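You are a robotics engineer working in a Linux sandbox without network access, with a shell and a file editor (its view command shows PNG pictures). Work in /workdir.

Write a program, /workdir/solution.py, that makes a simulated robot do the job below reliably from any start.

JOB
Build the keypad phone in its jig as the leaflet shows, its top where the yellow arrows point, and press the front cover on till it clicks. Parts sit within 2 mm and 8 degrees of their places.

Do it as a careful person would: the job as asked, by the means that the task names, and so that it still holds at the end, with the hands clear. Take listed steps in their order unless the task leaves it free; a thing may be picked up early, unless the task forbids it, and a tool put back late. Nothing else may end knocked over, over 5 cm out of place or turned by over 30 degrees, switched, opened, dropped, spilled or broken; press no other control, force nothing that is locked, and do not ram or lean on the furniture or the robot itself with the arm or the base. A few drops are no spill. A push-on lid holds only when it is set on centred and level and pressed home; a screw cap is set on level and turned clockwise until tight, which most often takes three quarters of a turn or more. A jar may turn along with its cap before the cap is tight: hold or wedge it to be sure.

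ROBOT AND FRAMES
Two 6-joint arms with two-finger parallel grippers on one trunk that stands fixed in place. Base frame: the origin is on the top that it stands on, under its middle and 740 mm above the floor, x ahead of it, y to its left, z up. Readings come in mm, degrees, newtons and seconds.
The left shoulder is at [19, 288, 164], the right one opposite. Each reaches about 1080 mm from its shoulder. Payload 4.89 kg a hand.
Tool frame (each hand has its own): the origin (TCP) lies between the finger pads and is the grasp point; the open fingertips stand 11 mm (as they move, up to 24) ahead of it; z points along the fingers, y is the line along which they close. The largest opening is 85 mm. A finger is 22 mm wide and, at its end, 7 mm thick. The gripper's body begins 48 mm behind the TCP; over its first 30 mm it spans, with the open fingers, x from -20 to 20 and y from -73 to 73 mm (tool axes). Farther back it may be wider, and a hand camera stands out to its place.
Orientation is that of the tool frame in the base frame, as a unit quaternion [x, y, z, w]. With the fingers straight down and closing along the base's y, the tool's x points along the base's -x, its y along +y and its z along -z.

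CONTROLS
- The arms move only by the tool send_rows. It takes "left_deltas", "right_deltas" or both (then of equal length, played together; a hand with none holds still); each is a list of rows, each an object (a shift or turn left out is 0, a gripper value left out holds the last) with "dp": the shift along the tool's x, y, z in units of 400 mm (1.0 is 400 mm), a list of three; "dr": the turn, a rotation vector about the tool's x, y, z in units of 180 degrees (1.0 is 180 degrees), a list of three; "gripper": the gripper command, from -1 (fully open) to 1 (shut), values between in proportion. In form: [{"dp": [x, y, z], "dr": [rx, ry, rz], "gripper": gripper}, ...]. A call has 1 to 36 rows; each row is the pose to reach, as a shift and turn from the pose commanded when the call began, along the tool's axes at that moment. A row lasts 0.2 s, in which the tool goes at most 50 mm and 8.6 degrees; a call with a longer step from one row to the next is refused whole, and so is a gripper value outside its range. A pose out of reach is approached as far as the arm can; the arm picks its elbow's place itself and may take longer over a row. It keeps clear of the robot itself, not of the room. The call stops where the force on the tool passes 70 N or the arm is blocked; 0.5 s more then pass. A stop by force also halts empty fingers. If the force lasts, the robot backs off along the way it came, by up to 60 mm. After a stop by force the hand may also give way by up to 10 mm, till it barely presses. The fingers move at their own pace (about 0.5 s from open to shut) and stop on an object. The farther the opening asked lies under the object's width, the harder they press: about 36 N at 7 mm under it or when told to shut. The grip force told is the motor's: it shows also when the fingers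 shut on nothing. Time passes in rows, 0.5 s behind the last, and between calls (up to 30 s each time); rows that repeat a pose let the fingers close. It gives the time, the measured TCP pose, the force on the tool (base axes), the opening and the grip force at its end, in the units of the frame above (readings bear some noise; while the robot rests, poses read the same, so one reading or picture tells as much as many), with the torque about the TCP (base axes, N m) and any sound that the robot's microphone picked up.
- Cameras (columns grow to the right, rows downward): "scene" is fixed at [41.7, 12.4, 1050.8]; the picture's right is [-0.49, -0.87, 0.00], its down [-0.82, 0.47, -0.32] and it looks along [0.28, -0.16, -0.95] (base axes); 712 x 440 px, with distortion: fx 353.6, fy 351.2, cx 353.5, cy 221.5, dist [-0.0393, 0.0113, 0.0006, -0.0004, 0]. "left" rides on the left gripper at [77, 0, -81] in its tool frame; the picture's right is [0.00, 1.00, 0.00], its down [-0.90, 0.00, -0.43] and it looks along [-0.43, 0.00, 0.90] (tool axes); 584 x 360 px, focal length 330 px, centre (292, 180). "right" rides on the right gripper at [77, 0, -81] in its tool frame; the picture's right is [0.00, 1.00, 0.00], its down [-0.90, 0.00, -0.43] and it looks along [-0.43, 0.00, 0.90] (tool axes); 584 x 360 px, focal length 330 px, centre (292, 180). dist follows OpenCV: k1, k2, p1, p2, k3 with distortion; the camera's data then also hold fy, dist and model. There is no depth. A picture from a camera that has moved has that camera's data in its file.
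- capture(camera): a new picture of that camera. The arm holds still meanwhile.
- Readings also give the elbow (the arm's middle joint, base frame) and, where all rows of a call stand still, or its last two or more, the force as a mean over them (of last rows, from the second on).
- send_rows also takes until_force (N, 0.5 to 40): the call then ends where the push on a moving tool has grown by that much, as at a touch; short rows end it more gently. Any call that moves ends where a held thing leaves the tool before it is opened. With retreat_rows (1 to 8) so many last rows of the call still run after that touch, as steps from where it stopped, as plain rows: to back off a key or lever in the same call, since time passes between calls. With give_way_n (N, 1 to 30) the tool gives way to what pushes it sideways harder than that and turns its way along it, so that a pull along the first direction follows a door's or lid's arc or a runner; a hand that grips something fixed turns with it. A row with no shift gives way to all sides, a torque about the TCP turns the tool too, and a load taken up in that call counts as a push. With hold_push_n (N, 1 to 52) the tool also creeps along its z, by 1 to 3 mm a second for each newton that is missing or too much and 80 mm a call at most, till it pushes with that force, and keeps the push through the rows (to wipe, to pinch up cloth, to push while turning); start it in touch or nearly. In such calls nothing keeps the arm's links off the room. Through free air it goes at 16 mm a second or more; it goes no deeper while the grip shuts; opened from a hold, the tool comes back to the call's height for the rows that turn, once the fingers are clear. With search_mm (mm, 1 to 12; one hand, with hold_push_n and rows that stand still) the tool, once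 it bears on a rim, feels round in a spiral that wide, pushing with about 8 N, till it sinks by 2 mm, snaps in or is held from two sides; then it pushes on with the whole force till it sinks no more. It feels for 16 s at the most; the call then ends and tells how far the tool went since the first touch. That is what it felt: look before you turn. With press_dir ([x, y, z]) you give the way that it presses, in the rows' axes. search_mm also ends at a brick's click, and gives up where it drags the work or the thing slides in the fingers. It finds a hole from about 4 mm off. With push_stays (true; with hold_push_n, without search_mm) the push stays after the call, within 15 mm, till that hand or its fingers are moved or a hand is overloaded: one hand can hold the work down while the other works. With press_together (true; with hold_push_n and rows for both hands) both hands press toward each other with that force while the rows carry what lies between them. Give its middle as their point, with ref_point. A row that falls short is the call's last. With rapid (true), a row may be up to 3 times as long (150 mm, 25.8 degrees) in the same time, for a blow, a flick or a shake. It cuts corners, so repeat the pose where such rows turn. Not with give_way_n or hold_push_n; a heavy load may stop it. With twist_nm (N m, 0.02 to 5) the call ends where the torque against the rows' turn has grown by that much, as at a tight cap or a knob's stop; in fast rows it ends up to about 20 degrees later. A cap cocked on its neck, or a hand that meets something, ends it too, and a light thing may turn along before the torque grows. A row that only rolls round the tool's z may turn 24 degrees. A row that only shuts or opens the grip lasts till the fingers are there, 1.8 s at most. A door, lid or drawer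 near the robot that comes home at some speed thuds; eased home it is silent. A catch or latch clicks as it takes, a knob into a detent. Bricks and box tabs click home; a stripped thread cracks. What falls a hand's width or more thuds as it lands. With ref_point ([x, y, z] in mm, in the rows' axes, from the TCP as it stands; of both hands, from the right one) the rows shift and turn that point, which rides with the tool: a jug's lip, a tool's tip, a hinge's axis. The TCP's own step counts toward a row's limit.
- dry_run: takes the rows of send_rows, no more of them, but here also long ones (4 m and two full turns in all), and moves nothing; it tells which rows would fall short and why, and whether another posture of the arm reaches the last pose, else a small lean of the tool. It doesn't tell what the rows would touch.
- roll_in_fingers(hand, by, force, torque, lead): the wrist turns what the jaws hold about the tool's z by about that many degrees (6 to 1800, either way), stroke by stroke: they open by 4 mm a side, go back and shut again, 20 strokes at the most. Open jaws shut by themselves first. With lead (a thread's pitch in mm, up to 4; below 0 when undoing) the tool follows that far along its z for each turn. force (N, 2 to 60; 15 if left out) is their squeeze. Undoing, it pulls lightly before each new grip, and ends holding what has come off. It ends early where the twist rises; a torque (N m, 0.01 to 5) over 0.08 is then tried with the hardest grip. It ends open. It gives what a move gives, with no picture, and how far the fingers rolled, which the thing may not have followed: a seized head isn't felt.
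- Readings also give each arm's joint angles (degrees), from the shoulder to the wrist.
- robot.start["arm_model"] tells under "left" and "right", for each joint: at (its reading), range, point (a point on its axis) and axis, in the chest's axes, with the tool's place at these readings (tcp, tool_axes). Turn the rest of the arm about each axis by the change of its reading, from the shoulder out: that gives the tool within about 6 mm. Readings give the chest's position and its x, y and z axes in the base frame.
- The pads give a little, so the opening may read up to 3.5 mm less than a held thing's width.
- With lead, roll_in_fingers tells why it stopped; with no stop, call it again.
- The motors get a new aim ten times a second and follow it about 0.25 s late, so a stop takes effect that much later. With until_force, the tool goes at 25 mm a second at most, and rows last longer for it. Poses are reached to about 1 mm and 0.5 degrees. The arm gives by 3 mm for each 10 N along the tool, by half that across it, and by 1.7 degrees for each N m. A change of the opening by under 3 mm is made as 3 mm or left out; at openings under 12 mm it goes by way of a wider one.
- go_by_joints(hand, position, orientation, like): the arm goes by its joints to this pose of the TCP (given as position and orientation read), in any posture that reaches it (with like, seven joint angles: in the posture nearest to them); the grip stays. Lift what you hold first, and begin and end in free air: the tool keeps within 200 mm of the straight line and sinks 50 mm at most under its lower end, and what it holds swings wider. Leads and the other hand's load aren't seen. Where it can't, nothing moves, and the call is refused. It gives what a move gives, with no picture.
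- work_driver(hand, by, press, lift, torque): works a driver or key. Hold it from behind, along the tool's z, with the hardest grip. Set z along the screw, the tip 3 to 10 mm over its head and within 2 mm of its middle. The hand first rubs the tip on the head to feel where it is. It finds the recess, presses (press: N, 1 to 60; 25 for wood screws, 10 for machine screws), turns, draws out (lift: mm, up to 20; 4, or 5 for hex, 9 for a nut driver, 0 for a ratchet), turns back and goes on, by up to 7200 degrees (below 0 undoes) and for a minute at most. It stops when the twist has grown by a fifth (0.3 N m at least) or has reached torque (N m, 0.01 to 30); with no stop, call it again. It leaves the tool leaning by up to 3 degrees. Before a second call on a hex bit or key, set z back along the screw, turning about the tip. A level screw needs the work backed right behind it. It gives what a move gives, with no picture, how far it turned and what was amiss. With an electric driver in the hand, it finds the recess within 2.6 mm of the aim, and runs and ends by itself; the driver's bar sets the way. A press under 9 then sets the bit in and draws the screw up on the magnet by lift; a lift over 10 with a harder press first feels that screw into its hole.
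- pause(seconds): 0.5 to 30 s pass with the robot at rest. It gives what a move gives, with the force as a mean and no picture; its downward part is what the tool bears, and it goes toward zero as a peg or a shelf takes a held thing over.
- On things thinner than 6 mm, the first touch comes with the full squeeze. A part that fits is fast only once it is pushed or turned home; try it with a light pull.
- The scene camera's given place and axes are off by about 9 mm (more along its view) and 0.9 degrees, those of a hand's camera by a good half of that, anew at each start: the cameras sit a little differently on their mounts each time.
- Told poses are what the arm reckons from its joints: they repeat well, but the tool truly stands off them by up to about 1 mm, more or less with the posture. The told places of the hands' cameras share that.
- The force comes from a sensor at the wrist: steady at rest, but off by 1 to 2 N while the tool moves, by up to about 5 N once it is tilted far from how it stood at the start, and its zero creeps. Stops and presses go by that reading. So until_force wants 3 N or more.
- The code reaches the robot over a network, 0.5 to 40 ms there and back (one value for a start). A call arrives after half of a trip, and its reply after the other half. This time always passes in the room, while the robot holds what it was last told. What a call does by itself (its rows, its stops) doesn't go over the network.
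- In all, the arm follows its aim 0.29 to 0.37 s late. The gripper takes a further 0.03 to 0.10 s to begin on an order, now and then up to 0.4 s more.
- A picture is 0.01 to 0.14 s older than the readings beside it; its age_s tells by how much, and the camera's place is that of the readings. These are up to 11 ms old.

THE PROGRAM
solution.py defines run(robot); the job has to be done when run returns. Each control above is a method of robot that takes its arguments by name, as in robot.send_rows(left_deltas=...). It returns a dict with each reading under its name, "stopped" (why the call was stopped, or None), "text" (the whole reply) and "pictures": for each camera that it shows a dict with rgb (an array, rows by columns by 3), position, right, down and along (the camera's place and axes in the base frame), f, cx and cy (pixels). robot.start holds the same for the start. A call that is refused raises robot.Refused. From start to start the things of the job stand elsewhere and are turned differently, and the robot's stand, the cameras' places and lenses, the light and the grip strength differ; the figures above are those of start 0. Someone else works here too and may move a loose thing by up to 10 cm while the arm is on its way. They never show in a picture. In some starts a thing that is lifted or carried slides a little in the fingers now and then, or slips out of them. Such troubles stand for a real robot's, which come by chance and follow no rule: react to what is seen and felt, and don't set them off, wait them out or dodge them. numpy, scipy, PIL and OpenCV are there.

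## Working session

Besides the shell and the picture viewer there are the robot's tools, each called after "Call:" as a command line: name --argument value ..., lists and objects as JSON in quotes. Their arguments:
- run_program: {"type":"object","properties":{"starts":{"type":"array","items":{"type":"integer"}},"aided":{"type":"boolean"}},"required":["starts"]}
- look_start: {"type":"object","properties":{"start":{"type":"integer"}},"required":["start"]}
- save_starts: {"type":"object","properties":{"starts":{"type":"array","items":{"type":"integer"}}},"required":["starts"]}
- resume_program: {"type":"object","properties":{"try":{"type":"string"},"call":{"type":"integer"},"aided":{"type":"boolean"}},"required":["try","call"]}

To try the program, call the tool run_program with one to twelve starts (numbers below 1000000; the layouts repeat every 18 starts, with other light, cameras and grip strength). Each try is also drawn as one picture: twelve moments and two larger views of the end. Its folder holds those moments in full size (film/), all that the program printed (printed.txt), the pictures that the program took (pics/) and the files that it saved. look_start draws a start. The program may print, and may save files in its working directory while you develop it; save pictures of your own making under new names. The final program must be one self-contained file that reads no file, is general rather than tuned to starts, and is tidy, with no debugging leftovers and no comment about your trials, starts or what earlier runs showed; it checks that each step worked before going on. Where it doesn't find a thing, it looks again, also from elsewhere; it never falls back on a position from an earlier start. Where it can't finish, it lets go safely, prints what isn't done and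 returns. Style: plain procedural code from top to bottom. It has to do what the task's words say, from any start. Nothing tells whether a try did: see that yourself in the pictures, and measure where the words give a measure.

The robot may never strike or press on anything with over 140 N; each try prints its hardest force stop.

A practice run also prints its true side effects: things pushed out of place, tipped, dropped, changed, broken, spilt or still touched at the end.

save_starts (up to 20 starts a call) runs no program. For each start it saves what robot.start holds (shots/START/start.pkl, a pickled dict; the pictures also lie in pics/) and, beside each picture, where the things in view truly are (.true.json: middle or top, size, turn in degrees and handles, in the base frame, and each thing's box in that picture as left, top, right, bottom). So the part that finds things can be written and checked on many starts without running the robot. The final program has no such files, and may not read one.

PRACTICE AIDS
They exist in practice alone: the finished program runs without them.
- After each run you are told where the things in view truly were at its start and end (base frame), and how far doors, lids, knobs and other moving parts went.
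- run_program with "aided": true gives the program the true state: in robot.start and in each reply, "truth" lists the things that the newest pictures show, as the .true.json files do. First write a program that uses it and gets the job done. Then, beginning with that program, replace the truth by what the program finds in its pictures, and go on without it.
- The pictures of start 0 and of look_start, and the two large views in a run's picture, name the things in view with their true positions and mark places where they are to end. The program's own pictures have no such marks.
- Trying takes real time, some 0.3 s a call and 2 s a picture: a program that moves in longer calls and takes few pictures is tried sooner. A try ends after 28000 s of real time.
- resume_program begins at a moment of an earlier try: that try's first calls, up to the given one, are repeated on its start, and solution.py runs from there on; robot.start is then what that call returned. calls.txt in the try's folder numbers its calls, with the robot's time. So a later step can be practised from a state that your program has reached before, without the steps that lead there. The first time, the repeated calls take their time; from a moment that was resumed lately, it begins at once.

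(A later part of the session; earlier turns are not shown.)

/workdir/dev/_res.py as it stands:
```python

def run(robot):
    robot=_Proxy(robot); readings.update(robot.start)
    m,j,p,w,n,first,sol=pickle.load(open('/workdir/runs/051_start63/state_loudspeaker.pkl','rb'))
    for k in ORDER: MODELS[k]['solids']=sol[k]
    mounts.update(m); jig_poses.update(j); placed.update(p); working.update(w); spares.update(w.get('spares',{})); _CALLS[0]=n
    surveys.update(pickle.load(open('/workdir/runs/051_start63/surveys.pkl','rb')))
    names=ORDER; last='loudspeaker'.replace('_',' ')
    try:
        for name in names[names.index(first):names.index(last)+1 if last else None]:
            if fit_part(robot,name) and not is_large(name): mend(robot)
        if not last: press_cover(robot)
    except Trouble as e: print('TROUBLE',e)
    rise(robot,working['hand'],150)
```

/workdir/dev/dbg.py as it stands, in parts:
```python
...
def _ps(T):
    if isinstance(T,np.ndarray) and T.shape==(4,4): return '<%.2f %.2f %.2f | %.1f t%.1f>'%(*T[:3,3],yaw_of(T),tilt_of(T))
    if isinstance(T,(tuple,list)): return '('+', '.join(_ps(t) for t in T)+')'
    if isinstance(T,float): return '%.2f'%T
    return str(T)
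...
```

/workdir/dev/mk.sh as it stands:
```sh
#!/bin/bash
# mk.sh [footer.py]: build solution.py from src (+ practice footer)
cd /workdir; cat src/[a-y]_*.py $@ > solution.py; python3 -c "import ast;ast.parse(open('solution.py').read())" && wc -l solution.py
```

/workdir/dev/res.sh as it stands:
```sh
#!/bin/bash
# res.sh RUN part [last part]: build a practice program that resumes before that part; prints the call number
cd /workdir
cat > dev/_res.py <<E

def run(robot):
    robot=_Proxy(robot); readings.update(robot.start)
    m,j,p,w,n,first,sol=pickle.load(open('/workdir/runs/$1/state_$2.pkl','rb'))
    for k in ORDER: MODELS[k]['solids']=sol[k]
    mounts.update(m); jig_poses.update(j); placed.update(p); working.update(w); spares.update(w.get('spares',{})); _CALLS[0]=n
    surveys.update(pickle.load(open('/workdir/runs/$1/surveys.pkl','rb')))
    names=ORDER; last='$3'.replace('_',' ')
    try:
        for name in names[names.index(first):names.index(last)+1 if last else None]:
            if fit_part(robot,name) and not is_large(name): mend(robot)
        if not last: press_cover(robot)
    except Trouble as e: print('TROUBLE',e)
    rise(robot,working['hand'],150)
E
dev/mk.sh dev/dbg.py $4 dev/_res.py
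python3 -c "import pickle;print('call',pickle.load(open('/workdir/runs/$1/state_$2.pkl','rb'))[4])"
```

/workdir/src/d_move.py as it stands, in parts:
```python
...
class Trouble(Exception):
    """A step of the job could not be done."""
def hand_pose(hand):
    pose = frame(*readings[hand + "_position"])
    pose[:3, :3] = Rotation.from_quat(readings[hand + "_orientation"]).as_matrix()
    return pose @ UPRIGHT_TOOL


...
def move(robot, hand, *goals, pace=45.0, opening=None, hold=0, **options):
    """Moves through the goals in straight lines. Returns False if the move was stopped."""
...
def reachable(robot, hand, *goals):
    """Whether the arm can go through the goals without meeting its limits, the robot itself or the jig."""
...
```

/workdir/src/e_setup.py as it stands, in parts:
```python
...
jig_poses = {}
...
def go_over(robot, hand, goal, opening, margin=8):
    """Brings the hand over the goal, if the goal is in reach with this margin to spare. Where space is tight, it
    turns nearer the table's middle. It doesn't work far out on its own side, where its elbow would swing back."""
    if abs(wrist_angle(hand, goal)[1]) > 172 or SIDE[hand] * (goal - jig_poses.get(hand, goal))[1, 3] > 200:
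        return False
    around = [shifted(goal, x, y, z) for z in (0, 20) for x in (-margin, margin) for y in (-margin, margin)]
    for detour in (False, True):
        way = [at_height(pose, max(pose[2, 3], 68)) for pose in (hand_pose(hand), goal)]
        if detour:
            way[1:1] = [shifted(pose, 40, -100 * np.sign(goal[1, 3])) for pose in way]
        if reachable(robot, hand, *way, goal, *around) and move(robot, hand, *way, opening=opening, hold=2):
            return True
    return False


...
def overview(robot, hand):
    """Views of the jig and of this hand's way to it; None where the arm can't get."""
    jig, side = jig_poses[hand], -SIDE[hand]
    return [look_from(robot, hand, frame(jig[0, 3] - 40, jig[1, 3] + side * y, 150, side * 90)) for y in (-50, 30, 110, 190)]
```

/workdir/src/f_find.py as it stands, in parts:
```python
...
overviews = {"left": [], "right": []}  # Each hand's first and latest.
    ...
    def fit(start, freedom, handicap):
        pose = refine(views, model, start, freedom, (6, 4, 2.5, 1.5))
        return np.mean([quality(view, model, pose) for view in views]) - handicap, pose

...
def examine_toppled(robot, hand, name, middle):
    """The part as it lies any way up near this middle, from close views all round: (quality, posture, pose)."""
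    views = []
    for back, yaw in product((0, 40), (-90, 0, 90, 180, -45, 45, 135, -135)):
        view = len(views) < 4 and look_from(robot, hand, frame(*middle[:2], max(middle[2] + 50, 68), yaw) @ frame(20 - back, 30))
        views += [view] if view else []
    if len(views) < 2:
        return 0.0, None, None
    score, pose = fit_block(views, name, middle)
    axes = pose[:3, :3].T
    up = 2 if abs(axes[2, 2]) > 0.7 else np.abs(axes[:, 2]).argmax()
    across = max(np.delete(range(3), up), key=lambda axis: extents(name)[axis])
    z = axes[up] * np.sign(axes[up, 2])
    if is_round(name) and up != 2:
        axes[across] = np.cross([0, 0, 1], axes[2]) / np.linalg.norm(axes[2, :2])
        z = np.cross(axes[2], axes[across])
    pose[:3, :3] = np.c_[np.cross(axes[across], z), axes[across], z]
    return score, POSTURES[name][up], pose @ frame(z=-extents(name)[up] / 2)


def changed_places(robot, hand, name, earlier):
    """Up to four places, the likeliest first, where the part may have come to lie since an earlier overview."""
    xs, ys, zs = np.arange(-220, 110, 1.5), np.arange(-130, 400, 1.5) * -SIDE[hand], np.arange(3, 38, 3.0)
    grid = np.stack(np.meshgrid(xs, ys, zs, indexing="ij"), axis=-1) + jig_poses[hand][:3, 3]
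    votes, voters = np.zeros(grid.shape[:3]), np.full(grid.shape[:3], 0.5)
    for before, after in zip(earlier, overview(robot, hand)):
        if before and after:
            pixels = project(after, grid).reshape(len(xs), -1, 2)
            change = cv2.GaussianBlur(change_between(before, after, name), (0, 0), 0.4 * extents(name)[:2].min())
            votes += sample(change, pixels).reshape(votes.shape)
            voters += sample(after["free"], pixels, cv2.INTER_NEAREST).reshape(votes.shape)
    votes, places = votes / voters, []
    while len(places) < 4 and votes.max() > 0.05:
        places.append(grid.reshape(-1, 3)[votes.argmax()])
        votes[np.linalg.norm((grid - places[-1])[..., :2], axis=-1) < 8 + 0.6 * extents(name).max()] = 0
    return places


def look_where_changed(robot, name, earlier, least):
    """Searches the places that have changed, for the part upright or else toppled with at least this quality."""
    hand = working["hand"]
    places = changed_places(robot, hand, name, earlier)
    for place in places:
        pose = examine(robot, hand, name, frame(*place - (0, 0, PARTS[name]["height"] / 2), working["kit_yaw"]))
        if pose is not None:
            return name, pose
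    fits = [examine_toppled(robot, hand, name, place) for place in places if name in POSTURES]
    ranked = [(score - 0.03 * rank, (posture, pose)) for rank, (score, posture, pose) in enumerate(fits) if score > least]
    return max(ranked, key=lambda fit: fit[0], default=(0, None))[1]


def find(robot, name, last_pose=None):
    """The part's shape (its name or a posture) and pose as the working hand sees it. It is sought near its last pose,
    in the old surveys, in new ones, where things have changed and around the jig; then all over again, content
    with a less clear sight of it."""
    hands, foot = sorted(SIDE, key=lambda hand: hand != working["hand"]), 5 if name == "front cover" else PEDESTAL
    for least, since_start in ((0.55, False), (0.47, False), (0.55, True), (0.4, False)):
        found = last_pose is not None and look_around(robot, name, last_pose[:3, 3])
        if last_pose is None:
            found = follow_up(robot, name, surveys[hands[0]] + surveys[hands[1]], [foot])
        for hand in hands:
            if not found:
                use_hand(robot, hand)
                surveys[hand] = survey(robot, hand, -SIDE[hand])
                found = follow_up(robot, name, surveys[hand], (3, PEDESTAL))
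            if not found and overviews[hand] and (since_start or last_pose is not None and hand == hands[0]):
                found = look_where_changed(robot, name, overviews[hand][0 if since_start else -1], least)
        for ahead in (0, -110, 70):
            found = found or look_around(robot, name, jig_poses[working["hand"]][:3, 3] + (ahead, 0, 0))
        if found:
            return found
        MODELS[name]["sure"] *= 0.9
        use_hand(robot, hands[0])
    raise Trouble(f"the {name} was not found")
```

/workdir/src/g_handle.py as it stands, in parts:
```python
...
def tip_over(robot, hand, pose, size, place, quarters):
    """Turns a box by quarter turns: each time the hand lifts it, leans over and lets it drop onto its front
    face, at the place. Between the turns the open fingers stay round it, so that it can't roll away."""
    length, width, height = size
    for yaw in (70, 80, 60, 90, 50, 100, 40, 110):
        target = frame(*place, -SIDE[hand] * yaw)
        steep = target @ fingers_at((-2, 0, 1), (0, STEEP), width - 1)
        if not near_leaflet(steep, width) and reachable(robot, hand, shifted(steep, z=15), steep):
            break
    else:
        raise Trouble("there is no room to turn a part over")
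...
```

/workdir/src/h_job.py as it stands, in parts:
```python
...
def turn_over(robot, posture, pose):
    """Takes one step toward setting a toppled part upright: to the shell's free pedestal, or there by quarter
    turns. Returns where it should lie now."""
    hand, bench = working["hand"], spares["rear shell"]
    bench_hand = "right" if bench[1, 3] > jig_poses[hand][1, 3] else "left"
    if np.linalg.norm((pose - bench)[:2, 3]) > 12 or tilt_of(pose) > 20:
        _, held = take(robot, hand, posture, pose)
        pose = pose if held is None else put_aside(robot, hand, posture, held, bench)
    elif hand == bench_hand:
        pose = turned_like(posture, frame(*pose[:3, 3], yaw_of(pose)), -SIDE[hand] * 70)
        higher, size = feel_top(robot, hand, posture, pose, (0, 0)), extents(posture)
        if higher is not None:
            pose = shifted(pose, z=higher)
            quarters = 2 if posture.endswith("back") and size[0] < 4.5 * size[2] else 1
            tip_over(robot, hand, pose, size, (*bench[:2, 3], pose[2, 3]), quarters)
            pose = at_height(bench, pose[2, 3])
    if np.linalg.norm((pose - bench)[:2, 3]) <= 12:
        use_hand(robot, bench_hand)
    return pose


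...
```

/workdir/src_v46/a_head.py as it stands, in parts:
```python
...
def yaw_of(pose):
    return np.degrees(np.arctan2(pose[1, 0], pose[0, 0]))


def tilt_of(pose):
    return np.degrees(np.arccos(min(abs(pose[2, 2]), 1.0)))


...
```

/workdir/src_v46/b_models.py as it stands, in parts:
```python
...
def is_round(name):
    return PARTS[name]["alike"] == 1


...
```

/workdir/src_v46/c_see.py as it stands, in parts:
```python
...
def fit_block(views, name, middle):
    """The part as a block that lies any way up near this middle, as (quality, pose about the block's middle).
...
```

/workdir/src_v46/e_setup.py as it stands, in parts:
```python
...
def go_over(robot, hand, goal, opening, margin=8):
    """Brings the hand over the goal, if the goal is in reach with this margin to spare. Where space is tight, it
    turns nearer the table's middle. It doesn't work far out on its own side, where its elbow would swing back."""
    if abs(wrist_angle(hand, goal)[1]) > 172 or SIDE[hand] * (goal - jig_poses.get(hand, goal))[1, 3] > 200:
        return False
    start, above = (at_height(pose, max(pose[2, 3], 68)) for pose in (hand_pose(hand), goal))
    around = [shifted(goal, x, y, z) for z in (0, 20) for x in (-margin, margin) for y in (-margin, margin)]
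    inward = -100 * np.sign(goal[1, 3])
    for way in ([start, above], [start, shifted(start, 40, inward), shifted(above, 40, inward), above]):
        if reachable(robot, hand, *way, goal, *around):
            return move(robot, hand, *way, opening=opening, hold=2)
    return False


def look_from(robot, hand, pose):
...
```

```bash
cd /workdir; python3 - <<'E'
def sub(f,a,b):
    s=open(f).read(); assert s.count(a)==1,(f,a,s.count(a)); open(f,'w').write(s.replace(a,b))
e='src/e_setup.py'
sub(e,'''        if reachable(robot, hand, *way, goal, *around) and move(robot, hand, *way, opening=opening, hold=2):
            return True
''','''        if reachable(robot, hand, *way, goal, *around):
            if move(robot, hand, *way, opening=opening, hold=2):
                return True
            move(robot, hand, way[0])
''')
h='src/h_job.py'
sub(h,'''            quarters = 2 if posture.endswith("back") and size[0] < 4.5 * size[2] else 1
''','''            quarters = 2 if is_round(posture) else 1
''')
g='src/g_handle.py'
sub(g,'''    face, at the place. Between the turns the open fingers stay round it, so that it can't roll away."""''','''    face, at the place. Between the turns the open fingers stay round it, so that a disc can't roll away."""''')
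f='src/f_find.py'
sub(f,'''    score, pose = fit_block(views, name, middle)
''','''    score, pose = max((fit_block(views, name, middle + (0, 0, z)) for z in (0, -14, 14)), key=lambda fit: fit[0])
''')
sub(f,'''def changed_places(robot, hand, name, earlier):
    """Up to four places, the likeliest first, where the part may have come to lie since an earlier overview."""
''','''def changed_places(robot, hand, name, last_pose):
    """Up to four places, the likeliest first, where the part may have come to lie since the hand's latest overview;
    without a last pose, since its first one."""
''')
sub(f,'zip(earlier, overview(robot, hand))','zip(overviews[hand][0 if last_pose is None else -1], overview(robot, hand))')
sub(f,'''    votes, places = votes / voters, []
''','''    if last_pose is None:
        votes *= (np.abs(grid - jig_poses[hand][:3, 3]) > (85, 45, 99)).any(-1)
    else:
        votes /= 1 + (np.linalg.norm(grid - last_pose[:3, 3], axis=-1) / 170) ** 2
    votes, places = votes / voters, []
''')
sub(f,'def look_where_changed(robot, name, earlier, least):','def look_where_changed(robot, name, last_pose, least):')
sub(f,'places = changed_places(robot, hand, name, earlier)','places = changed_places(robot, hand, name, last_pose)')
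sub(f,'look_where_changed(robot, name, overviews[hand][0 if since_start else -1], least)','look_where_changed(robot, name, None if since_start else last_pose, least)')
sub(f,'votes.max() > 0.05','votes.max() > 0.04')
E
grep -n "def find" -A26 src/f_find.py | tail -27; dev/mk.sh dev/dbg.py
```

```text
199:def find(robot, name, last_pose=None):
200-    """The part's shape (its name or a posture) and pose as the working hand sees it. It is sought near its last pose,
201-    in the old surveys, in new ones, where things have changed and around the jig; then all over again, content
202-    with a less clear sight of it."""
203-    hands, foot = sorted(SIDE, key=lambda hand: hand != working["hand"]), 5 if name == "front cover" else PEDESTAL
204-    for least, since_start in ((0.55, False), (0.47, False), (0.55, True), (0.4, False)):
205-        found = last_pose is not None and look_around(robot, name, last_pose[:3, 3])
206-        if last_pose is None:
207-            found = follow_up(robot, name, surveys[hands[0]] + surveys[hands[1]], [foot])
208-        for hand in hands:
209-            if not found:
210-                use_hand(robot, hand)
211-                surveys[hand] = survey(robot, hand, -SIDE[hand])
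212-                found = follow_up(robot, name, surveys[hand], (3, PEDESTAL))
213-            if not found and overviews[hand] and (since_start or last_pose is not None and hand == hands[0]):
214-                found = look_where_changed(robot, name, None if since_start else last_pose, least)
215-        for ahead in (0, -110, 70):
216-            found = found or look_around(robot, name, jig_poses[working["hand"]][:3, 3] + (ahead, 0, 0))
217-        if found:
218-            return found
219-        MODELS[name]["sure"] *= 0.9
220-        use_hand(robot, hands[0])
221-    raise Trouble(f"the {name} was not found")
222-
223-
1591 solution.py
```

Call:
run_program --starts '[72,73,74,75,76,77,78,79,80,81,82,83]' --aided true

```text
start 72: the program ran to its end; ended at 1204 s after 1027 calls; force stops 0; side effects: none; picture: runs/053_start72/film.png
truly, at the start (base frame, mm): rear shell middle [263.0, 45.0, 19.0], turned -83.0 degrees; flat battery middle [213.0, 211.0, 16.0], turned -83.0 degrees; round loudspeaker middle [274.0, 243.0, 16.0], turned -83.0 degrees; square camera middle [280.0, 199.0, 16.0], turned -83.0 degrees; torch lamp middle [352.0, 102.0, 16.0], turned -83.0 degrees; headphone socket middle [346.0, 151.0, 16.0], turned -83.0 degrees; charging socket middle [340.0, 201.0, 16.0], turned -83.0 degrees; vibration motor middle [334.0, 251.0, 16.0], turned -83.0 degrees; main board middle [254.0, 125.0, 14.0], turned -83.0 degrees; display middle [245.0, -350.0, 15.0], turned -94.0 degrees; earpiece middle [316.0, -416.0, 15.0], turned -94.0 degrees; call key strip middle [241.0, -411.0, 16.0], turned -94.0 degrees; number keypad middle [320.0, -355.0, 16.0], turned -94.0 degrees; front cover middle [285.0, -272.0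, 10.0], turned -94.0 degrees; leaflet middle [590.0, -148.0, 133.0], turned -89.0 degrees; parts board middle [301.0, -335.0, 7.0], turned -94.0 degrees
truly, at the end (base frame, mm): rear shell middle [322.0, -100.0, 28.0], turned -90.0 degrees; main board middle [323.0, -100.0, 31.0], turned -90.0 degrees; display middle [346.0, -100.0, 32.0], turned -90.0 degrees; call key strip middle [312.0, -100.0, 34.0], turned -90.0 degrees; number keypad middle [284.0, -100.0, 34.0], turned -90.0 degrees; front cover middle [322.0, -100.0, 31.0], turned -90.0 degrees; leaflet middle [590.0, -148.0, 133.0], turned -89.0 degrees; parts board middle [277.0, 138.0, 7.0], turned -83.0 degrees; parts board middle [301.0, -335.0, 7.0], turned -94.0 degrees
The phone is built and its cover has clicked home.

start 73: the program ran to its end; ended at 1439 s after 1219 calls; force stops 0; side effects: none; picture: runs/053_start73/film.png
truly, at the start (base frame, mm): rear shell middle [261.0, 66.0, 19.0], turned -60.0 degrees; flat battery middle [151.0, 199.0, 16.0], turned -60.0 degrees; round loudspeaker middle [195.0, 253.0, 16.0], turned -60.0 degrees; main board middle [222.0, 136.0, 14.0], turned -60.0 degrees; display middle [238.0, -260.0, 15.0], turned -99.0 degrees; call key strip middle [228.0, -321.0, 16.0], turned -99.0 degrees; number keypad middle [312.0, -272.0, 16.0], turned -99.0 degrees; front cover middle [286.0, -187.0, 10.0], turned -99.0 degrees; leaflet middle [548.0, 18.0, 133.0], turned -91.0 degrees; parts board middle [238.0, 158.0, 7.0], turned -61.0 degrees
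truly, at the end (base frame, mm): rear shell middle [322.0, -50.0, 28.0], turned -90.0 degrees; main board middle [322.0, -50.0, 31.0], turned -90.0 degrees; display middle [345.0, -50.0, 32.0], turned -90.0 degrees; call key strip middle [312.0, -50.0, 34.0], turned -90.0 degrees; number keypad middle [284.0, -50.0, 34.0], turned -90.0 degrees; front cover middle [322.0, -50.0, 31.0], turned -90.0 degrees; leaflet middle [548.0, 18.0, 133.0], turned -91.0 degrees; parts board middle [295.0, -251.0, 7.0], turned -99.0 degrees; parts board middle [238.0, 158.0, 7.0], turned -61.0 degrees
The phone is built and its cover has clicked home.

start 74: the program ran to its end; ended at 1476 s after 1228 calls; force stops 0; side effects: none; picture: runs/053_start74/film.png
truly, at the start (base frame, mm): rear shell middle [256.0, 26.0, 19.0], turned -88.0 degrees; flat battery middle [221.0, 195.0, 16.0], turned -88.0 degrees; round loudspeaker middle [285.0, 222.0, 16.0], turned -88.0 degrees; main board middle [253.0, 106.0, 14.0], turned -88.0 degrees; display middle [233.0, -340.0, 15.0], turned -83.0 degrees; call key strip middle [241.0, -401.0, 16.0], turned -83.0 degrees; number keypad middle [308.0, -330.0, 16.0], turned -83.0 degrees; front cover middle [261.0, -233.0, 10.0], turned 85.0 degrees; leaflet middle [567.0, -58.0, 133.0], turned -96.0 degrees; parts board middle [285.0, -315.0, 7.0], turned -83.0 degrees; parts board middle [278.0, 116.0, 7.0], turned -88.0 degrees
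truly, at the end (base frame, mm): rear shell middle [322.0, -100.0, 28.0], turned -90.0 degrees; main board middle [323.0, -100.0, 31.0], turned -90.0 degrees; display middle [346.0, -101.0, 32.0], turned -90.0 degrees; call key strip middle [312.0, -100.0, 34.0], turned -90.0 degrees; number keypad middle [284.0, -101.0, 34.0], turned -90.0 degrees; front cover middle [322.0, -100.0, 31.0], turned -91.0 degrees; leaflet middle [567.0, -58.0, 133.0], turned -96.0 degrees; parts board middle [278.0, 116.0, 7.0], turned -88.0 degrees; parts board middle [285.0, -315.0, 7.0], turned -83.0 degrees
The phone is built and its cover has clicked home.

start 75: the program ran to its end; ended at 1182 s after 1007 calls; force stops 0; side effects: none; picture: runs/053_start75/film.png
truly, at the start (base frame, mm): rear shell middle [210.0, 144.0, 19.0], turned -98.0 degrees; flat battery middle [203.0, 317.0, 16.0], turned -98.0 degrees; round loudspeaker middle [270.0, 333.0, 16.0], turned -98.0 degrees; main board middle [221.0, 224.0, 14.0], turned -98.0 degrees; display middle [185.0, -203.0, 15.0], turned -97.0 degrees; call key strip middle [177.0, -265.0, 16.0], turned -97.0 degrees; number keypad middle [259.0, -212.0, 16.0], turned -97.0 degrees; front cover middle [295.0, -112.0, 10.0], turned 79.0 degrees; leaflet middle [585.0, -29.0, 133.0], turned -99.0 degrees; parts board middle [241.0, -192.0, 7.0], turned -97.0 degrees
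truly, at the end (base frame, mm): rear shell middle [322.0, 0.0, 28.0], turned -90.0 degrees; main board middle [322.0, 0.0, 31.0], turned -90.0 degrees; display middle [346.0, 0.0, 32.0], turned -90.0 degrees; call key strip middle [312.0, 0.0, 34.0], turned -90.0 degrees; number keypad middle [284.0, -1.0, 34.0], turned -90.0 degrees; front cover middle [322.0, 0.0, 31.0], turned -90.0 degrees; parts board middle [241.0, -192.0, 7.0], turned -97.0 degrees; leaflet middle [585.0, -29.0, 133.0], turned -99.0 degrees; parts board middle [247.0, 230.0, 7.0], turned -98.0 degrees
The phone is built and its cover has clicked home.

start 76: the program ran to its end; ended at 1092 s after 1024 calls; force stops 0; side effects: none; picture: runs/053_start76/film.png
truly, at the start (base frame, mm): rear shell middle [221.0, 86.0, 19.0], turned -78.0 degrees; flat battery middle [157.0, 246.0, 16.0], turned -78.0 degrees; round loudspeaker middle [216.0, 284.0, 16.0], turned -78.0 degrees; square camera middle [225.0, 240.0, 16.0], turned -78.0 degrees; torch lamp middle [305.0, 149.0, 16.0], turned -78.0 degrees; headphone socket middle [295.0, 198.0, 16.0], turned -78.0 degrees; charging socket middle [285.0, 247.0, 16.0], turned -78.0 degrees; vibration motor middle [275.0, 296.0, 16.0], turned -78.0 degrees; main board middle [205.0, 164.0, 14.0], turned -78.0 degrees; display middle [194.0, -264.0, 15.0], turned -111.0 degrees; earpiece middle [242.0, -349.0, 15.0], turned -111.0 degrees; call key strip middle [172.0, -322.0, 16.0], turned -111.0 degrees; number keypad middle [264.0, -290.0, 16.0], turned -111.0 degrees; front cover middle [282.0, -194.0, 10.0], turned -75.0 degrees; leaflet middle [543.0, -141.0, 133.0], turned -93.0 degrees; parts board middle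 [252.0, -267.0, 7.0], turned -111.0 degrees
truly, at the end (base frame, mm): rear shell middle [272.0, -51.0, 28.0], turned -90.0 degrees; main board middle [273.0, -51.0, 31.0], turned -90.0 degrees; display middle [296.0, -51.0, 32.0], turned -90.0 degrees; call key strip middle [262.0, -51.0, 34.0], turned -90.0 degrees; number keypad middle [234.0, -51.0, 34.0], turned -90.0 degrees; front cover middle [272.0, -51.0, 31.0], turned -90.0 degrees; parts board middle [252.0, -267.0, 7.0], turned -110.0 degrees; parts board middle [227.0, 179.0, 7.0], turned -78.0 degrees; leaflet middle [543.0, -141.0, 133.0], turned -93.0 degrees
The phone is built and its cover has clicked home.

start 77: the program ran to its end; ended at 1067 s after 976 calls; force stops 0; side effects: none; picture: runs/053_start77/film.png
truly, at the start (base frame, mm): rear shell middle [214.0, 119.0, 19.0], turned -84.0 degrees; flat battery middle [168.0, 285.0, 16.0], turned -84.0 degrees; round loudspeaker middle [230.0, 316.0, 16.0], turned -84.0 degrees; square camera middle [234.0, 271.0, 16.0], turned -84.0 degrees; torch lamp middle [305.0, 173.0, 16.0], turned -84.0 degrees; headphone socket middle [300.0, 223.0, 16.0], turned -84.0 degrees; charging socket middle [295.0, 272.0, 16.0], turned -84.0 degrees; vibration motor middle [290.0, 322.0, 16.0], turned -84.0 degrees; main board middle [207.0, 198.0, 14.0], turned -84.0 degrees; display middle [227.0, -273.0, 15.0], turned -90.0 degrees; call key strip middle [227.0, -335.0, 16.0], turned -90.0 degrees; number keypad middle [302.0, -273.0, 16.0], turned -90.0 degrees; front cover middle [347.0, -152.0, 11.0], turned -50.0 degrees; leaflet middle [571.0, -69.0, 133.0], turned -91.0 degrees; parts board middle [282.0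, -255.0, 7.0], turned -90.0 degrees
truly, at the end (base frame, mm): rear shell middle [272.0, -50.0, 28.0], turned -90.0 degrees; main board middle [272.0, -49.0, 31.0], turned -90.0 degrees; display middle [295.0, -49.0, 32.0], turned -89.0 degrees; call key strip middle [261.0, -49.0, 34.0], turned -90.0 degrees; number keypad middle [234.0, -50.0, 34.0], turned -89.0 degrees; front cover middle [272.0, -50.0, 31.0], turned -90.0 degrees; parts board middle [282.0, -255.0, 7.0], turned -90.0 degrees; parts board middle [230.0, 211.0, 7.0], turned -84.0 degrees; leaflet middle [571.0, -69.0, 133.0], turned -91.0 degrees
The phone is built and its cover has clicked home.

start 78: the program ran to its end; ended at 1743 s after 1427 calls; force stops 0; side effects: none; picture: runs/053_start78/film.png
truly, at the start (base frame, mm): rear shell middle [195.0, 9.0, 19.0], turned -87.0 degrees; flat battery middle [155.0, 177.0, 16.0], turned -87.0 degrees; round loudspeaker middle [219.0, 205.0, 16.0], turned -87.0 degrees; main board middle [190.0, 88.0, 14.0], turned -87.0 degrees; display middle [262.0, -353.0, 15.0], turned -72.0 degrees; call key strip middle [281.0, -412.0, 16.0], turned -72.0 degrees; number keypad middle [334.0, -330.0, 16.0], turned -72.0 degrees; front cover middle [253.0, -253.0, 10.0], turned -107.0 degrees; leaflet middle [583.0, -147.0, 133.0], turned -95.0 degrees; parts board middle [309.0, -319.0, 7.0], turned -72.0 degrees
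truly, at the end (base frame, mm): rear shell middle [322.0, -100.0, 28.0], turned -90.0 degrees; main board middle [323.0, -100.0, 31.0], turned -90.0 degrees; display middle [346.0, -100.0, 32.0], turned -91.0 degrees; call key strip middle [312.0, -99.0, 34.0], turned -90.0 degrees; number keypad middle [284.0, -100.0, 34.0], turned -91.0 degrees; front cover middle [322.0, -100.0, 31.0], turned -91.0 degrees; parts board middle [309.0, -319.0, 7.0], turned -72.0 degrees; leaflet middle [583.0, -147.0, 133.0], turned -95.0 degrees; parts board middle [215.0, 100.0, 7.0], turned -87.0 degrees
The phone is built and its cover has clicked home.

start 79: the program ran to its end; ended at 1129 s after 989 calls; force stops 0; side effects: none; picture: runs/053_start79/film.png
truly, at the start (base frame, mm): rear shell middle [256.0, 100.0, 19.0], turned -65.0 degrees; flat battery middle [156.0, 241.0, 16.0], turned -65.0 degrees; round loudspeaker middle [204.0, 291.0, 16.0], turned -65.0 degrees; main board middle [222.0, 172.0, 14.0], turned -65.0 degrees; display middle [190.0, -284.0, 15.0], turned -98.0 degrees; call key strip middle [182.0, -346.0, 16.0], turned -98.0 degrees; number keypad middle [265.0, -294.0, 16.0], turned -98.0 degrees; front cover middle [282.0, -187.0, 10.0], turned 100.0 degrees; leaflet middle [510.0, -180.0, 133.0], turned -93.0 degrees
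truly, at the end (base frame, mm): rear shell middle [272.0, -51.0, 28.0], turned -90.0 degrees; main board middle [271.0, -50.0, 31.0], turned -90.0 degrees; display middle [294.0, -50.0, 32.0], turned -90.0 degrees; call key strip middle [261.0, -50.0, 34.0], turned -90.0 degrees; number keypad middle [233.0, -50.0, 34.0], turned -90.0 degrees; front cover middle [272.0, -51.0, 31.0], turned -90.0 degrees; parts board middle [247.0, -274.0, 7.0], turned -98.0 degrees; leaflet middle [510.0, -180.0, 133.0], turned -93.0 degrees; parts board middle [240.0, 192.0, 7.0], turned -65.0 degrees
The phone is built and its cover has clicked home.

start 80: the program ran to its end; ended at 1146 s after 1039 calls; force stops 0; side effects: none; picture: runs/053_start80/film.png
truly, at the start (base frame, mm): rear shell middle [299.0, 24.0, 19.0], turned -91.0 degrees; flat battery middle [272.0, 194.0, 16.0], turned -91.0 degrees; round loudspeaker middle [338.0, 218.0, 16.0], turned -91.0 degrees; square camera middle [337.0, 173.0, 16.0], turned -91.0 degrees; torch lamp middle [395.0, 67.0, 16.0], turned -91.0 degrees; headphone socket middle [396.0, 117.0, 16.0], turned -91.0 degrees; charging socket middle [397.0, 167.0, 16.0], turned -91.0 degrees; vibration motor middle [398.0, 217.0, 16.0], turned -91.0 degrees; main board middle [300.0, 104.0, 14.0], turned -91.0 degrees; display middle [220.0, -290.0, 15.0], turned -103.0 degrees; earpiece middle [280.0, -367.0, 15.0], turned -103.0 degrees; call key strip middle [207.0, -351.0, 16.0], turned -103.0 degrees; number keypad middle [293.0, -307.0, 16.0], turned -103.0 degrees; front cover middle [272.0, -220.0, 10.0], turned -103.0 degrees; leaflet middle [581.0, -203.0, 133.0], turned -90.0 degrees; parts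 board middle [278.0, -285.0, 7.0], turned -103.0 degrees
truly, at the end (base frame, mm): rear shell middle [322.0, -100.0, 28.0], turned -90.0 degrees; main board middle [322.0, -100.0, 31.0], turned -90.0 degrees; display middle [346.0, -100.0, 32.0], turned -90.0 degrees; call key strip middle [312.0, -101.0, 34.0], turned -90.0 degrees; number keypad middle [284.0, -100.0, 34.0], turned -90.0 degrees; front cover middle [322.0, -100.0, 31.0], turned -90.0 degrees; parts board middle [278.0, -285.0, 7.0], turned -103.0 degrees; parts board middle [326.0, 113.0, 7.0], turned -91.0 degrees; leaflet middle [581.0, -203.0, 133.0], turned -90.0 degrees
The phone is built and its cover has clicked home.

start 81: the program ran to its end; ended at 3409 s after 3125 calls; force stops 0; side effects: none; picture: runs/053_start81/film.png
truly, at the start (base frame, mm): rear shell middle [95.0, 121.0, 19.0], turned -87.0 degrees; flat battery middle [56.0, 290.0, 16.0], turned -87.0 degrees; main board middle [91.0, 201.0, 14.0], turned -87.0 degrees; display middle [141.0, -218.0, 15.0], turned -87.0 degrees; call key strip middle [145.0, -279.0, 16.0], turned -87.0 degrees; number keypad middle [216.0, -213.0, 16.0], turned -87.0 degrees; front cover middle [171.0, -136.0, 10.0], turned -87.0 degrees; leaflet middle [479.0, 104.0, 133.0], turned -84.0 degrees
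truly, at the end (base frame, mm): rear shell middle [222.0, 0.0, 28.0], turned -90.0 degrees; flat battery middle [208.0, 1.0, 26.0], turned -91.0 degrees; round loudspeaker middle [91.0, 126.0, 12.0], turned -115.0 degrees; torch lamp middle [183.0, 154.0, 16.0], turned -86.0 degrees; headphone socket middle [180.0, 204.0, 16.0], turned -86.0 degrees; main board middle [86.0, 194.0, 14.0], turned -79.0 degrees; display middle [141.0, -218.0, 15.0], turned -87.0 degrees; earpiece middle [219.0, -275.0, 15.0], turned -87.0 degrees; call key strip middle [145.0, -279.0, 16.0], turned -87.0 degrees; number keypad middle [216.0, -213.0, 16.0], turned -87.0 degrees; front cover middle [171.0, -136.0, 10.0], turned -87.0 degrees; parts board middle [110.0, 195.0, 7.0], turned -86.0 degrees; parts board middle [195.0, -196.0, 7.0], turned -87.0 degrees; leaflet middle [479.0, 104.0, 133.0], turned -84.0 degrees
Not finished: a toppled part is out of reach. Still to be fitted: ['loudspeaker', 'camera', 'torch', 'headphone socket', 'charging socket', 'motor', 'main board', 'display', 'earpiece', 'call key strip', 'keypad', 'front cover']

start 82: the program ran to its end; ended at 1169 s after 1027 calls; force stops 0; side effects: none; picture: runs/053_start82/film.png
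truly, at the start (base frame, mm): rear shell middle [280.0, 118.0, 19.0], turned -95.0 degrees; flat battery middle [264.0, 290.0, 16.0], turned -95.0 degrees; round loudspeaker middle [331.0, 309.0, 16.0], turned -95.0 degrees; square camera middle [328.0, 264.0, 16.0], turned -95.0 degrees; torch lamp middle [379.0, 155.0, 16.0], turned -95.0 degrees; headphone socket middle [383.0, 205.0, 16.0], turned -95.0 degrees; charging socket middle [387.0, 254.0, 16.0], turned -95.0 degrees; vibration motor middle [391.0, 304.0, 16.0], turned -95.0 degrees; main board middle [287.0, 197.0, 14.0], turned -95.0 degrees; display middle [203.0, -255.0, 15.0], turned -90.0 degrees; earpiece middle [278.0, -317.0, 15.0], turned -90.0 degrees; call key strip middle [203.0, -317.0, 16.0], turned -90.0 degrees; number keypad middle [278.0, -255.0, 16.0], turned -90.0 degrees; front cover middle [326.0, -123.0, 9.0], turned 98.0 degrees; leaflet middle [576.0, 14.0, 133.0], turned -96.0 degrees; parts board middle [313.0, 205.0, 7.0], turned -95.0 degrees
truly, at the end (base frame, mm): rear shell middle [322.0, 0.0, 28.0], turned -90.0 degrees; main board middle [322.0, 0.0, 31.0], turned -90.0 degrees; display middle [345.0, 0.0, 32.0], turned -90.0 degrees; call key strip middle [312.0, 0.0, 34.0], turned -90.0 degrees; number keypad middle [284.0, 0.0, 34.0], turned -90.0 degrees; front cover middle [322.0, 0.0, 31.0], turned -90.0 degrees; parts board middle [313.0, 205.0, 7.0], turned -95.0 degrees; leaflet middle [576.0, 14.0, 133.0], turned -96.0 degrees; parts board middle [258.0, -237.0, 7.0], turned -90.0 degrees
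The phone is built and its cover has clicked home.

start 83: the program ran to its end; ended at 1205 s after 1025 calls; force stops 0; side effects: none; picture: runs/053_start83/film.png
truly, at the start (base frame, mm): rear shell middle [262.0, 169.0, 19.0], turned -87.0 degrees; flat battery middle [222.0, 337.0, 16.0], turned -87.0 degrees; round loudspeaker middle [286.0, 366.0, 16.0], turned -87.0 degrees; square camera middle [288.0, 321.0, 16.0], turned -87.0 degrees; torch lamp middle [354.0, 219.0, 16.0], turned -87.0 degrees; headphone socket middle [351.0, 269.0, 16.0], turned -87.0 degrees; charging socket middle [349.0, 319.0, 16.0], turned -87.0 degrees; vibration motor middle [346.0, 369.0, 16.0], turned -87.0 degrees; main board middle [257.0, 249.0, 14.0], turned -87.0 degrees; display middle [275.0, -267.0, 15.0], turned -88.0 degrees; earpiece middle [352.0, -327.0, 15.0], turned -88.0 degrees; call key strip middle [277.0, -329.0, 16.0], turned -88.0 degrees; number keypad middle [350.0, -265.0, 16.0], turned -88.0 degrees; front cover middle [377.0, -167.0, 10.0], turned 118.0 degrees; leaflet middle [592.0, -65.0, 133.0], turned -80.0 degrees; parts board middle [329.0, -247.0, 7.0], turned -88.0 degrees
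truly, at the end (base frame, mm): rear shell middle [322.0, 0.0, 28.0], turned -90.0 degrees; main board middle [322.0, 0.0, 31.0], turned -90.0 degrees; display middle [345.0, 0.0, 32.0], turned -90.0 degrees; call key strip middle [311.0, 0.0, 34.0], turned -90.0 degrees; number keypad middle [283.0, 0.0, 33.0], turned -90.0 degrees; front cover middle [322.0, 0.0, 31.0], turned -90.0 degrees; leaflet middle [592.0, -65.0, 133.0], turned -80.0 degrees; parts board middle [329.0, -247.0, 7.0], turned -88.0 degrees; parts board middle [282.0, 260.0, 7.0], turned -87.0 degrees
The phone is built and its cover has clicked home.
```

```bash
cd /workdir; python3 dev/st.py 'runs/053*' 1 | cut -c1-1500; awk '/----------- loudspeaker/{f=1} f' runs/053_start81/log.txt | grep -v 'best_fit\|overview' | cut -c1-230 | head -50
```

```text
053_start72 OK | camera: G aside G | charging socket: u1 G | call key strip: G h-0.11 | front cover: G c1.35 c1.35 DROP c0.25
053_start73 OK | camera: G DROP u1 around survey CHG u4 T0.87b T0.28f T0.69b T0.22s G aside u1 T0.88b TIP u1 T0.89f TIP G | main board: G aside G | front cover: G c1.45 c1.45 DROP c1.45 DROP c-0.05
053_start74 OK | loudspeaker: G h0.97 h1.07 h-0.43 | camera: G DROP SLID(-5.00,0.14) u1 around survey CHG u4 T0.90b T0.60b T0.52f T0.34s G aside u1 T0.92b TIP G | front cover: G c1.65 c1.45 c1.65 DROP c0.25
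053_start75 OK | battery: G aside G | loudspeaker: G h1.27 h1.47 h-0.23 | charging socket: u1 G | earpiece: u1 G | front cover: G c1.35 c1.25 c1.45 DROP c0.25
053_start76 OK | call key strip: G NOPICK G45) aside G | front cover: G c1.45 c1.55 c1.55 DROP c0.25
053_start77 OK | call key strip: G h0.79 h0.59 h-0.11 | front cover: G c1.15 c1.25 c1.55 DROP c0.15
053_start78 OK | battery: G DROP u1 around G DROP NOPICK G aside G | loudspeaker: G h2.07 h2.37 h-0.03 | headphone socket: G DROP u4 around survey u3 CHG u4 T0.83b T0.39b T0.32f T0.30b G aside u1 T0.91b TIP u1 T0.88s TIP G aside G | motor: G aside G | main board: G DROP h3.81 h0.01 | front cover: G c1.35 c1.25 c1.35 DROP c-0.05
053_start79 OK | call key strip: G30) aside G | front cover: G c1.25 c1.35 c1.05 DROP c0.15
053_start80 OK | keypad: G DROP u2 around survey G aside G | front cover: G c1.45 c1.25 c1.35 DROP c-0.25
053_start81 FAIL Not finished: a toppled part is out of reach. Still to be fitted: [ | battery: G-15) aside G | loudspeaker: STOP G60) STOP NOPICK STOP G60) aside G NOPICK G NOPICK G45) NOPICK G45) DROP G NOPICK G NOPICK G45) NOPICK G45) DROP u2 around survey u2 CHG u4 T0.69b T0.90b T0.48s T0.46f G aside u1 T0.76b G NOPICK u1 T0.74f TIP u1 T0.42f u2 around survey u2 CHG u4 T0.88b T0.68b T0.41s T0.43s G aside u1 T0.76b G NOPICK u1 T0.75f TIP u1 T0.76f TIP u1 T0.76f TIP u1 T0.75f TIP u1 T0.41f u3 around survey u2 CHG u4 T0.78f T0.45s T0.64f T0.42s G aside u1 T0.72f TIP u1 T0.37s u3 around survey u2 CHG u4 T0.63s T0.38f T0.72s T0.42f G aside u1 T0.69f TIP G15) NOPICK G-30) NOPICK G45) aside G30) DROP u2 around survey u2 CHG u4 T0.65f T0.46s T0.51s T0.37s G aside u1 T0.70s TIP u1 T0.75b G aside u1 T0.79b G-15) NOPICK u1 T0.77b G aside u1 T0.76b G DROP u1 T0.76b G DROP u1 T0.81b G NOPICK u1 T0.77b
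053_start82 OK | loudspeaker: G h1.07 h1.27 h-0.13 | charging socket: u1 G h1.57 h-0.13 | front cover: G c1.25 c1.45 c1.45 DROP c0.35
053_start83 OK | battery: G DROP u1 around G | loudspeaker: G DROP u1 around G | front cover: G c1.45 c1.35 c1.45 DROP c0.45
rear shell        pickz -0.09/0.21 q0.83 seatz -0.20 [-0.3 +0.1] slide 0.00 ncc 0.96 err mean [ 0.01  0.11 -0.17 -0.01] max [0.54 0.45 0.55 0.3 ]
battery           pickz +0.15/0.32 q0.81 seatz +0.07 [-0.3 +0.3] slide 0.00 ncc 0.97 err mean [-0.02  0.16  0.21 -0.29] max [0.53 0.53 0.42 0.62]
loudspeaker       pickz +0.28/1.49 q0.10 seatz -0.03 [-0.3 +2.1] slide 0.00 ncc 0.99 err mean [-0.13  0.25  0.2  -0.08] max [0.62 1.02 0.61 0.66]
camera            pickz -0.20/0.26 q0.69 seatz -0.23 [-0.4 -0.1] slide 5.00 ncc 0.14 err mean [ 0.11 -0.04  0.16 -0.62] max [0.56 0.54 0.51 2.09]
torch             pickz -0.55/0.29 q0.53 seatz -0.13 [-0.4 -0.0] slide 0.00 ncc 0.86 err mean [ 0.2  -0.06  0.25  0.16] max [1.22 0.62 0.95 1.31]
headphone socket  pickz -0.18/0.33 q0.69 seatz -0.13 [-0.4 -0.0] slide 0.25 ncc 0.66 err mean [-1.03 -0.24  0.34 -1.04] max [1.5  0.9  0.87 2.82]
charging socket   pickz +0.21/0.43 q0.66 seatz -0.23 [-0.5 +1.6] slide 0.25 ncc 0.90 err mean [0.34 0.11 0.17 0.76] max [1.51 0.48 0.57 1.53]
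motor             pickz +0.14/0.45 q0.76 seatz -0.23 [-0.3 -0.0] slide 0.00 ncc 0.93 err mean [-0.29  0.09  0.09 -0.18] max [1.13 0.58 0.75 1.87]
main board        pickz -0.08/0.25 q0.73 seatz -0.09 [-0.4 +3.8] slide 0.00 ncc 0.93 err mean [ 0.08  0.07 -0.04 -0.04] max [0.66 0.62 0.42 0.38]
display           pickz +0.09/0.26 q0.64 seatz -0.10 [-0.2 +0.3] slide 0.00 ncc 0.98 err mean [ 0.11 -0.25  0.21 -0.01] max [1.11 0.94 0.85 0.51]
earpiece          pickz -0.07/0.45 q0.81 seatz +0.07 [-0.3 +0.2] slide 0.00 ncc 0.99 err mean [ 0.31 -0.11 -0.01 -0.44] max [0.68 0.73 0.49 2.04]
call key strip    pickz +0.41/0.54 q0.43 seatz -0.01 [-0.1 +0.8] slide 0.00 ncc 0.93 err mean [ 0.26 -0.13  0.02  0.27] max [0.93 0.52 0.72 0.66]
keypad            pickz +0.26/0.31 q0.51 seatz -0.11 [-0.2 +0.3] slide 0.00 ncc 0.94 err mean [0.08 0.04 0.11 0.07] max [0.31 0.47 0.49 0.38]
front cover       pickz +0.19/0.32 q0.55 seatz +1.35 [+1.1 +1.6] slide 0.25 ncc 0.58 err mean [ 0.51 -0.07  1.1  -0.07] max [1.82 0.67 1.49 0.33]
[261] ----------- loudspeaker
[264 v57] look_at_support <-0.22 0.33 22.00 | -0.2 t0.0> 
[289 v58] examine loudspeaker guess <119.11 317.96 13.00 | 2.7 t0.0> -> <119.11 317.97 12.88 | 3.2 t0.0>  TRUE [120.0, 318.0, 16.0] 3 t0 z[13.0, 18.0]
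      ! call 409 {'stopped': "stopped in row 10 (right hand): the arm was blocked (arm near the robot's b"} ([130.9 296.9  81.3]) [[0.6, 0.4, 0.1]]
[617 v64] reach_for (0, 60) 
[622 v64] feel_top loudspeaker -0.17 F [-0.1, 1.0, -0.7] TRUE [120.0, 318.0, 16.0] 3 t0 z[13.0, 18.0] 
      refine: hand-frame shift [ 0.   -0.03] yaw -5.2 q 0.90
      ! call 626 {'right hand out of reach, approached as far as the arm can': "row 2 (row 2: the arm would meet the robot's body; short by 5.0 mm and 1.0 "} ([134.4 318.8  45.1]) [[2.7, -2.5, 0.0]]
[627 v65] lower err [ 0.05 -0.26  2.71] yaw -0.26 F [0.6, -1.1, -1.3] 
      ! call 630 {'right hand out of reach, approached as far as the arm can': "row 1 (row 1: the arm would meet the robot's body; short by 12.0 mm and 1.0"} ([137.2 319.3  57.4]) [[1.2, -1.1, -0.7]]
      ! call 631 {'stopped': "stopped in row 1 (right hand): the arm was blocked (hand on the robot's bod", 'right hand out of reach, approached as far as the arm can': "row 1 (row 1: the arm would meet the robot's body; short by 
[631 v65] lower err [ 0.25  0.11 22.21] yaw -0.68 F [1.3, -1.3, -3.2] 
[633 v65] straddle None over 22.2 
[633 v64] pick None opening 23.2 f 0.0  TRUE [119.0, 318.0, 16.0] 2 t0 z[13.0, 18.0]
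[659 v65] examine loudspeaker guess <119.11 317.97 12.88 | 3.2 t0.0> -> <118.78 318.04 13.00 | 3.1 t0.0>  TRUE [119.0, 318.0, 16.0] 2 t0 z[13.0, 18.0]
      ! call 743 {'stopped': "stopped in row 10 (right hand): the arm was blocked (arm near the robot's b"} ([112.7 304.8  67.2]) [[1.8, 0.2, -0.1]]
[976 v67] reach_for (330, 60) 
[981 v67] feel_top loudspeaker -0.30 F [0.1, 0.9, 0.0] TRUE [119.0, 318.0, 16.0] 2 t0 z[13.0, 18.0] 
      refine: hand-frame shift [ 0.01 -0.04] yaw 0.3 q 0.99
[991 v68] lower err [ 0.01  0.34 -0.59] yaw -0.38 F [0.7, 1.0, -1.0] 
[993 v68] straddle 0 over -2.6 
[995 v68] grasp True 17.7 
[995 v67] pick <9.03 0.00 -23.35 | 48.8 t59.6> opening 17.7 f 19.1  TRUE [119.0, 318.0, 16.0] 2 t1 z[13.0, 19.0]
      ! call 998 {'right hand out of reach, approached as far as the arm can': "row 1 (row 1: the arm would meet the robot's body; short by 8.0 mm and 0.0 "} ([132.9 311.4  32.3]) [[0.3, 1.1, -0.6]]
[1002 v69] set_down <98.10 135.60 46.10 | 62.3 t59.3> 
[1012 v69] examine loudspeaker guess <91.52 121.58 13.00 | 93.8 t0.0> -> <90.69 123.69 9.52 | 93.6 t0.0>  TRUE [91.0, 122.0, 13.0] 92 t48 z[4.0, 22.0]
[1015 v72] reach_for (0, 0) 
[1018 v72] feel_top loudspeaker 5.75 F [0.6, 0.1, 1.0] TRUE [91.0, 122.0, 13.0] 91 t46 z[4.0, 22.0] 
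      refine: hand-frame shift [ 2.25 -0.14] yaw 37.7 q 0.10
[1021 v72] pick None opening 26.8 f 0.1  TRUE [91.0, 122.0, 13.0] 91 t45 z[4.0, 22.0]
[1031 v73] examine loudspeaker guess <90.69 123.69 9.52 | 93.6 t0.0> -> <90.65 124.04 9.22 | 93.5 t0.0>  TRUE [91.0, 122.0, 13.0] 91 t45 z[4.0, 22.0]
[1034 v76] reach_for (90, 0) 
[1037 v76] feel_top loudspeaker 3.35 F [0.8, -0.1, 0.7] TRUE [91.0, 124.0, 12.0] 91 t33 z[5.0, 20.0] 
      refine: hand-frame shift [-0.07 -0.33] yaw 30.5 q 0.41
[1044 v77] lower err [0.09 0.12 2.17] yaw -0.45 F [0.7, -0.4, 1.2] 
[1046 v77] straddle 0 over 2.5 
[1050 v77] grasp False 16.0 
[1050 v76] pick None opening 16.0 f 0.0  TRUE [91.0, 128.0, 8.0] 87 t0 z[5.0, 10.0]
[1056 v77] examine loudspeaker guess <90.65 124.04 9.22 | 93.5 t0.0> -> <90.76 127.75 5.22 | 93.9 t0.0>  TRUE [91.0, 128.0, 8.0] 87 t0 z[5.0, 10.0]
[1060 v79] reach_for (60, 45) 
[1065 v79] feel_top loudspeaker -0.46 F [0.2, -0.6, 2.8] TRUE [91.0, 128.0, 8.0] 87 t0 z[5.0, 10.0] 
      refine: hand-frame shift [-0.01 -0.27] yaw -2.0 q 0.94
[1069 v80] lower err [-0.14 -0.22  6.97] yaw -0.09 F [-0.2, -0.2, 1.5] 
[1072 v80] lower err [-0.59 -0.52  6.87] yaw -0.22 F [-0.4, -0.2, 2.4] 
[1076 v80] lower err [-0.18  0.18  6.87] yaw 0.33 F [0.3, -0.5, 2.4] 
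[1076 v80] straddle None over 6.9 
[1076 v79] pick None opening 23.2 f 0.6  TRUE [91.0, 128.0, 8.0] 87 t0 z[5.0, 10.0]
[1082 v80] examine loudspeaker guess <90.76 127.75 5.22 | 93.9 t0.0> -> <90.85 127.98 4.88 | 93.9 t0.0>  TRUE [91.0, 128.0, 8.0] 87 t0 z[5.0, 10.0]
[1086 v82] reach_for (330, 45) 
[1091 v82] feel_top loudspeaker -0.42 F [-0.5, 0.1, 0.1] TRUE [91.0, 128.0, 8.0] 87 t0 z[5.0, 10.0] 
```

```bash
cd /workdir; cat > dev/_x.py <<'E'

_go=go_over; _re=reachable; _R=[]
def reachable(robot,hand,*g):
    r=_re(robot,hand,*g); _R.append(int(r)); return r
def go_over(robot,hand,goal,opening,margin=8):
    _R.clear(); r=_go(robot,hand,goal,opening,margin)
    if _TAG[0].startswith('reach_for') and (any(_R) or abs(tilt_of(goal)-45)<1 and abs(yaw_of(goal)+57)<20): _print(_CALLS[0],_ps(goal),margin,_R,r,_ps(hand_pose(hand)))
    return r
def pick(*a): raise Trouble('x')
E
dev/res.sh 053_start81 loudspeaker loudspeaker dev/_x.py
```

```text
1614 solution.py
call 261
```

Call:
resume_program --try "runs/053_start81" --call 261 --aided true

```text
start 81: the program ran to its end; ended at 331 s after 357 calls; force stops 0; side effects: none; picture: runs/054_start81/film.png
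truly, at the start (base frame, mm): rear shell middle [95.0, 121.0, 19.0], turned -87.0 degrees; flat battery middle [56.0, 290.0, 16.0], turned -87.0 degrees; main board middle [91.0, 201.0, 14.0], turned -87.0 degrees; display middle [141.0, -218.0, 15.0], turned -87.0 degrees; call key strip middle [145.0, -279.0, 16.0], turned -87.0 degrees; number keypad middle [216.0, -213.0, 16.0], turned -87.0 degrees; front cover middle [171.0, -136.0, 10.0], turned -87.0 degrees; leaflet middle [479.0, 104.0, 133.0], turned -84.0 degrees
truly, at the end (base frame, mm): rear shell middle [222.0, 0.0, 28.0], turned -90.0 degrees; main board middle [91.0, 201.0, 14.0], turned -87.0 degrees; call key strip middle [145.0, -279.0, 16.0], turned -87.0 degrees; parts board middle [115.0, 213.0, 7.0], turned -87.0 degrees; leaflet middle [479.0, 104.0, 133.0], turned -84.0 degrees
411 <120.36 315.77 39.82 | 122.4 t30.0> 8 [1, 0] False <180.40 190.60 150.90 | 89.7 t0.3>
445 <123.99 310.04 38.24 | -57.6 t45.0> 8 [0, 0] False <180.40 190.60 150.90 | 89.7 t0.3>
603 <123.99 310.04 38.24 | -57.6 t45.0> 3 [0, 0] False <180.40 190.60 150.90 | 89.7 t0.3>
617 <134.49 318.63 34.95 | 2.4 t60.0> 3 [1] True <134.10 318.30 67.20 | 2.1 t60.0>
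TROUBLE x
```

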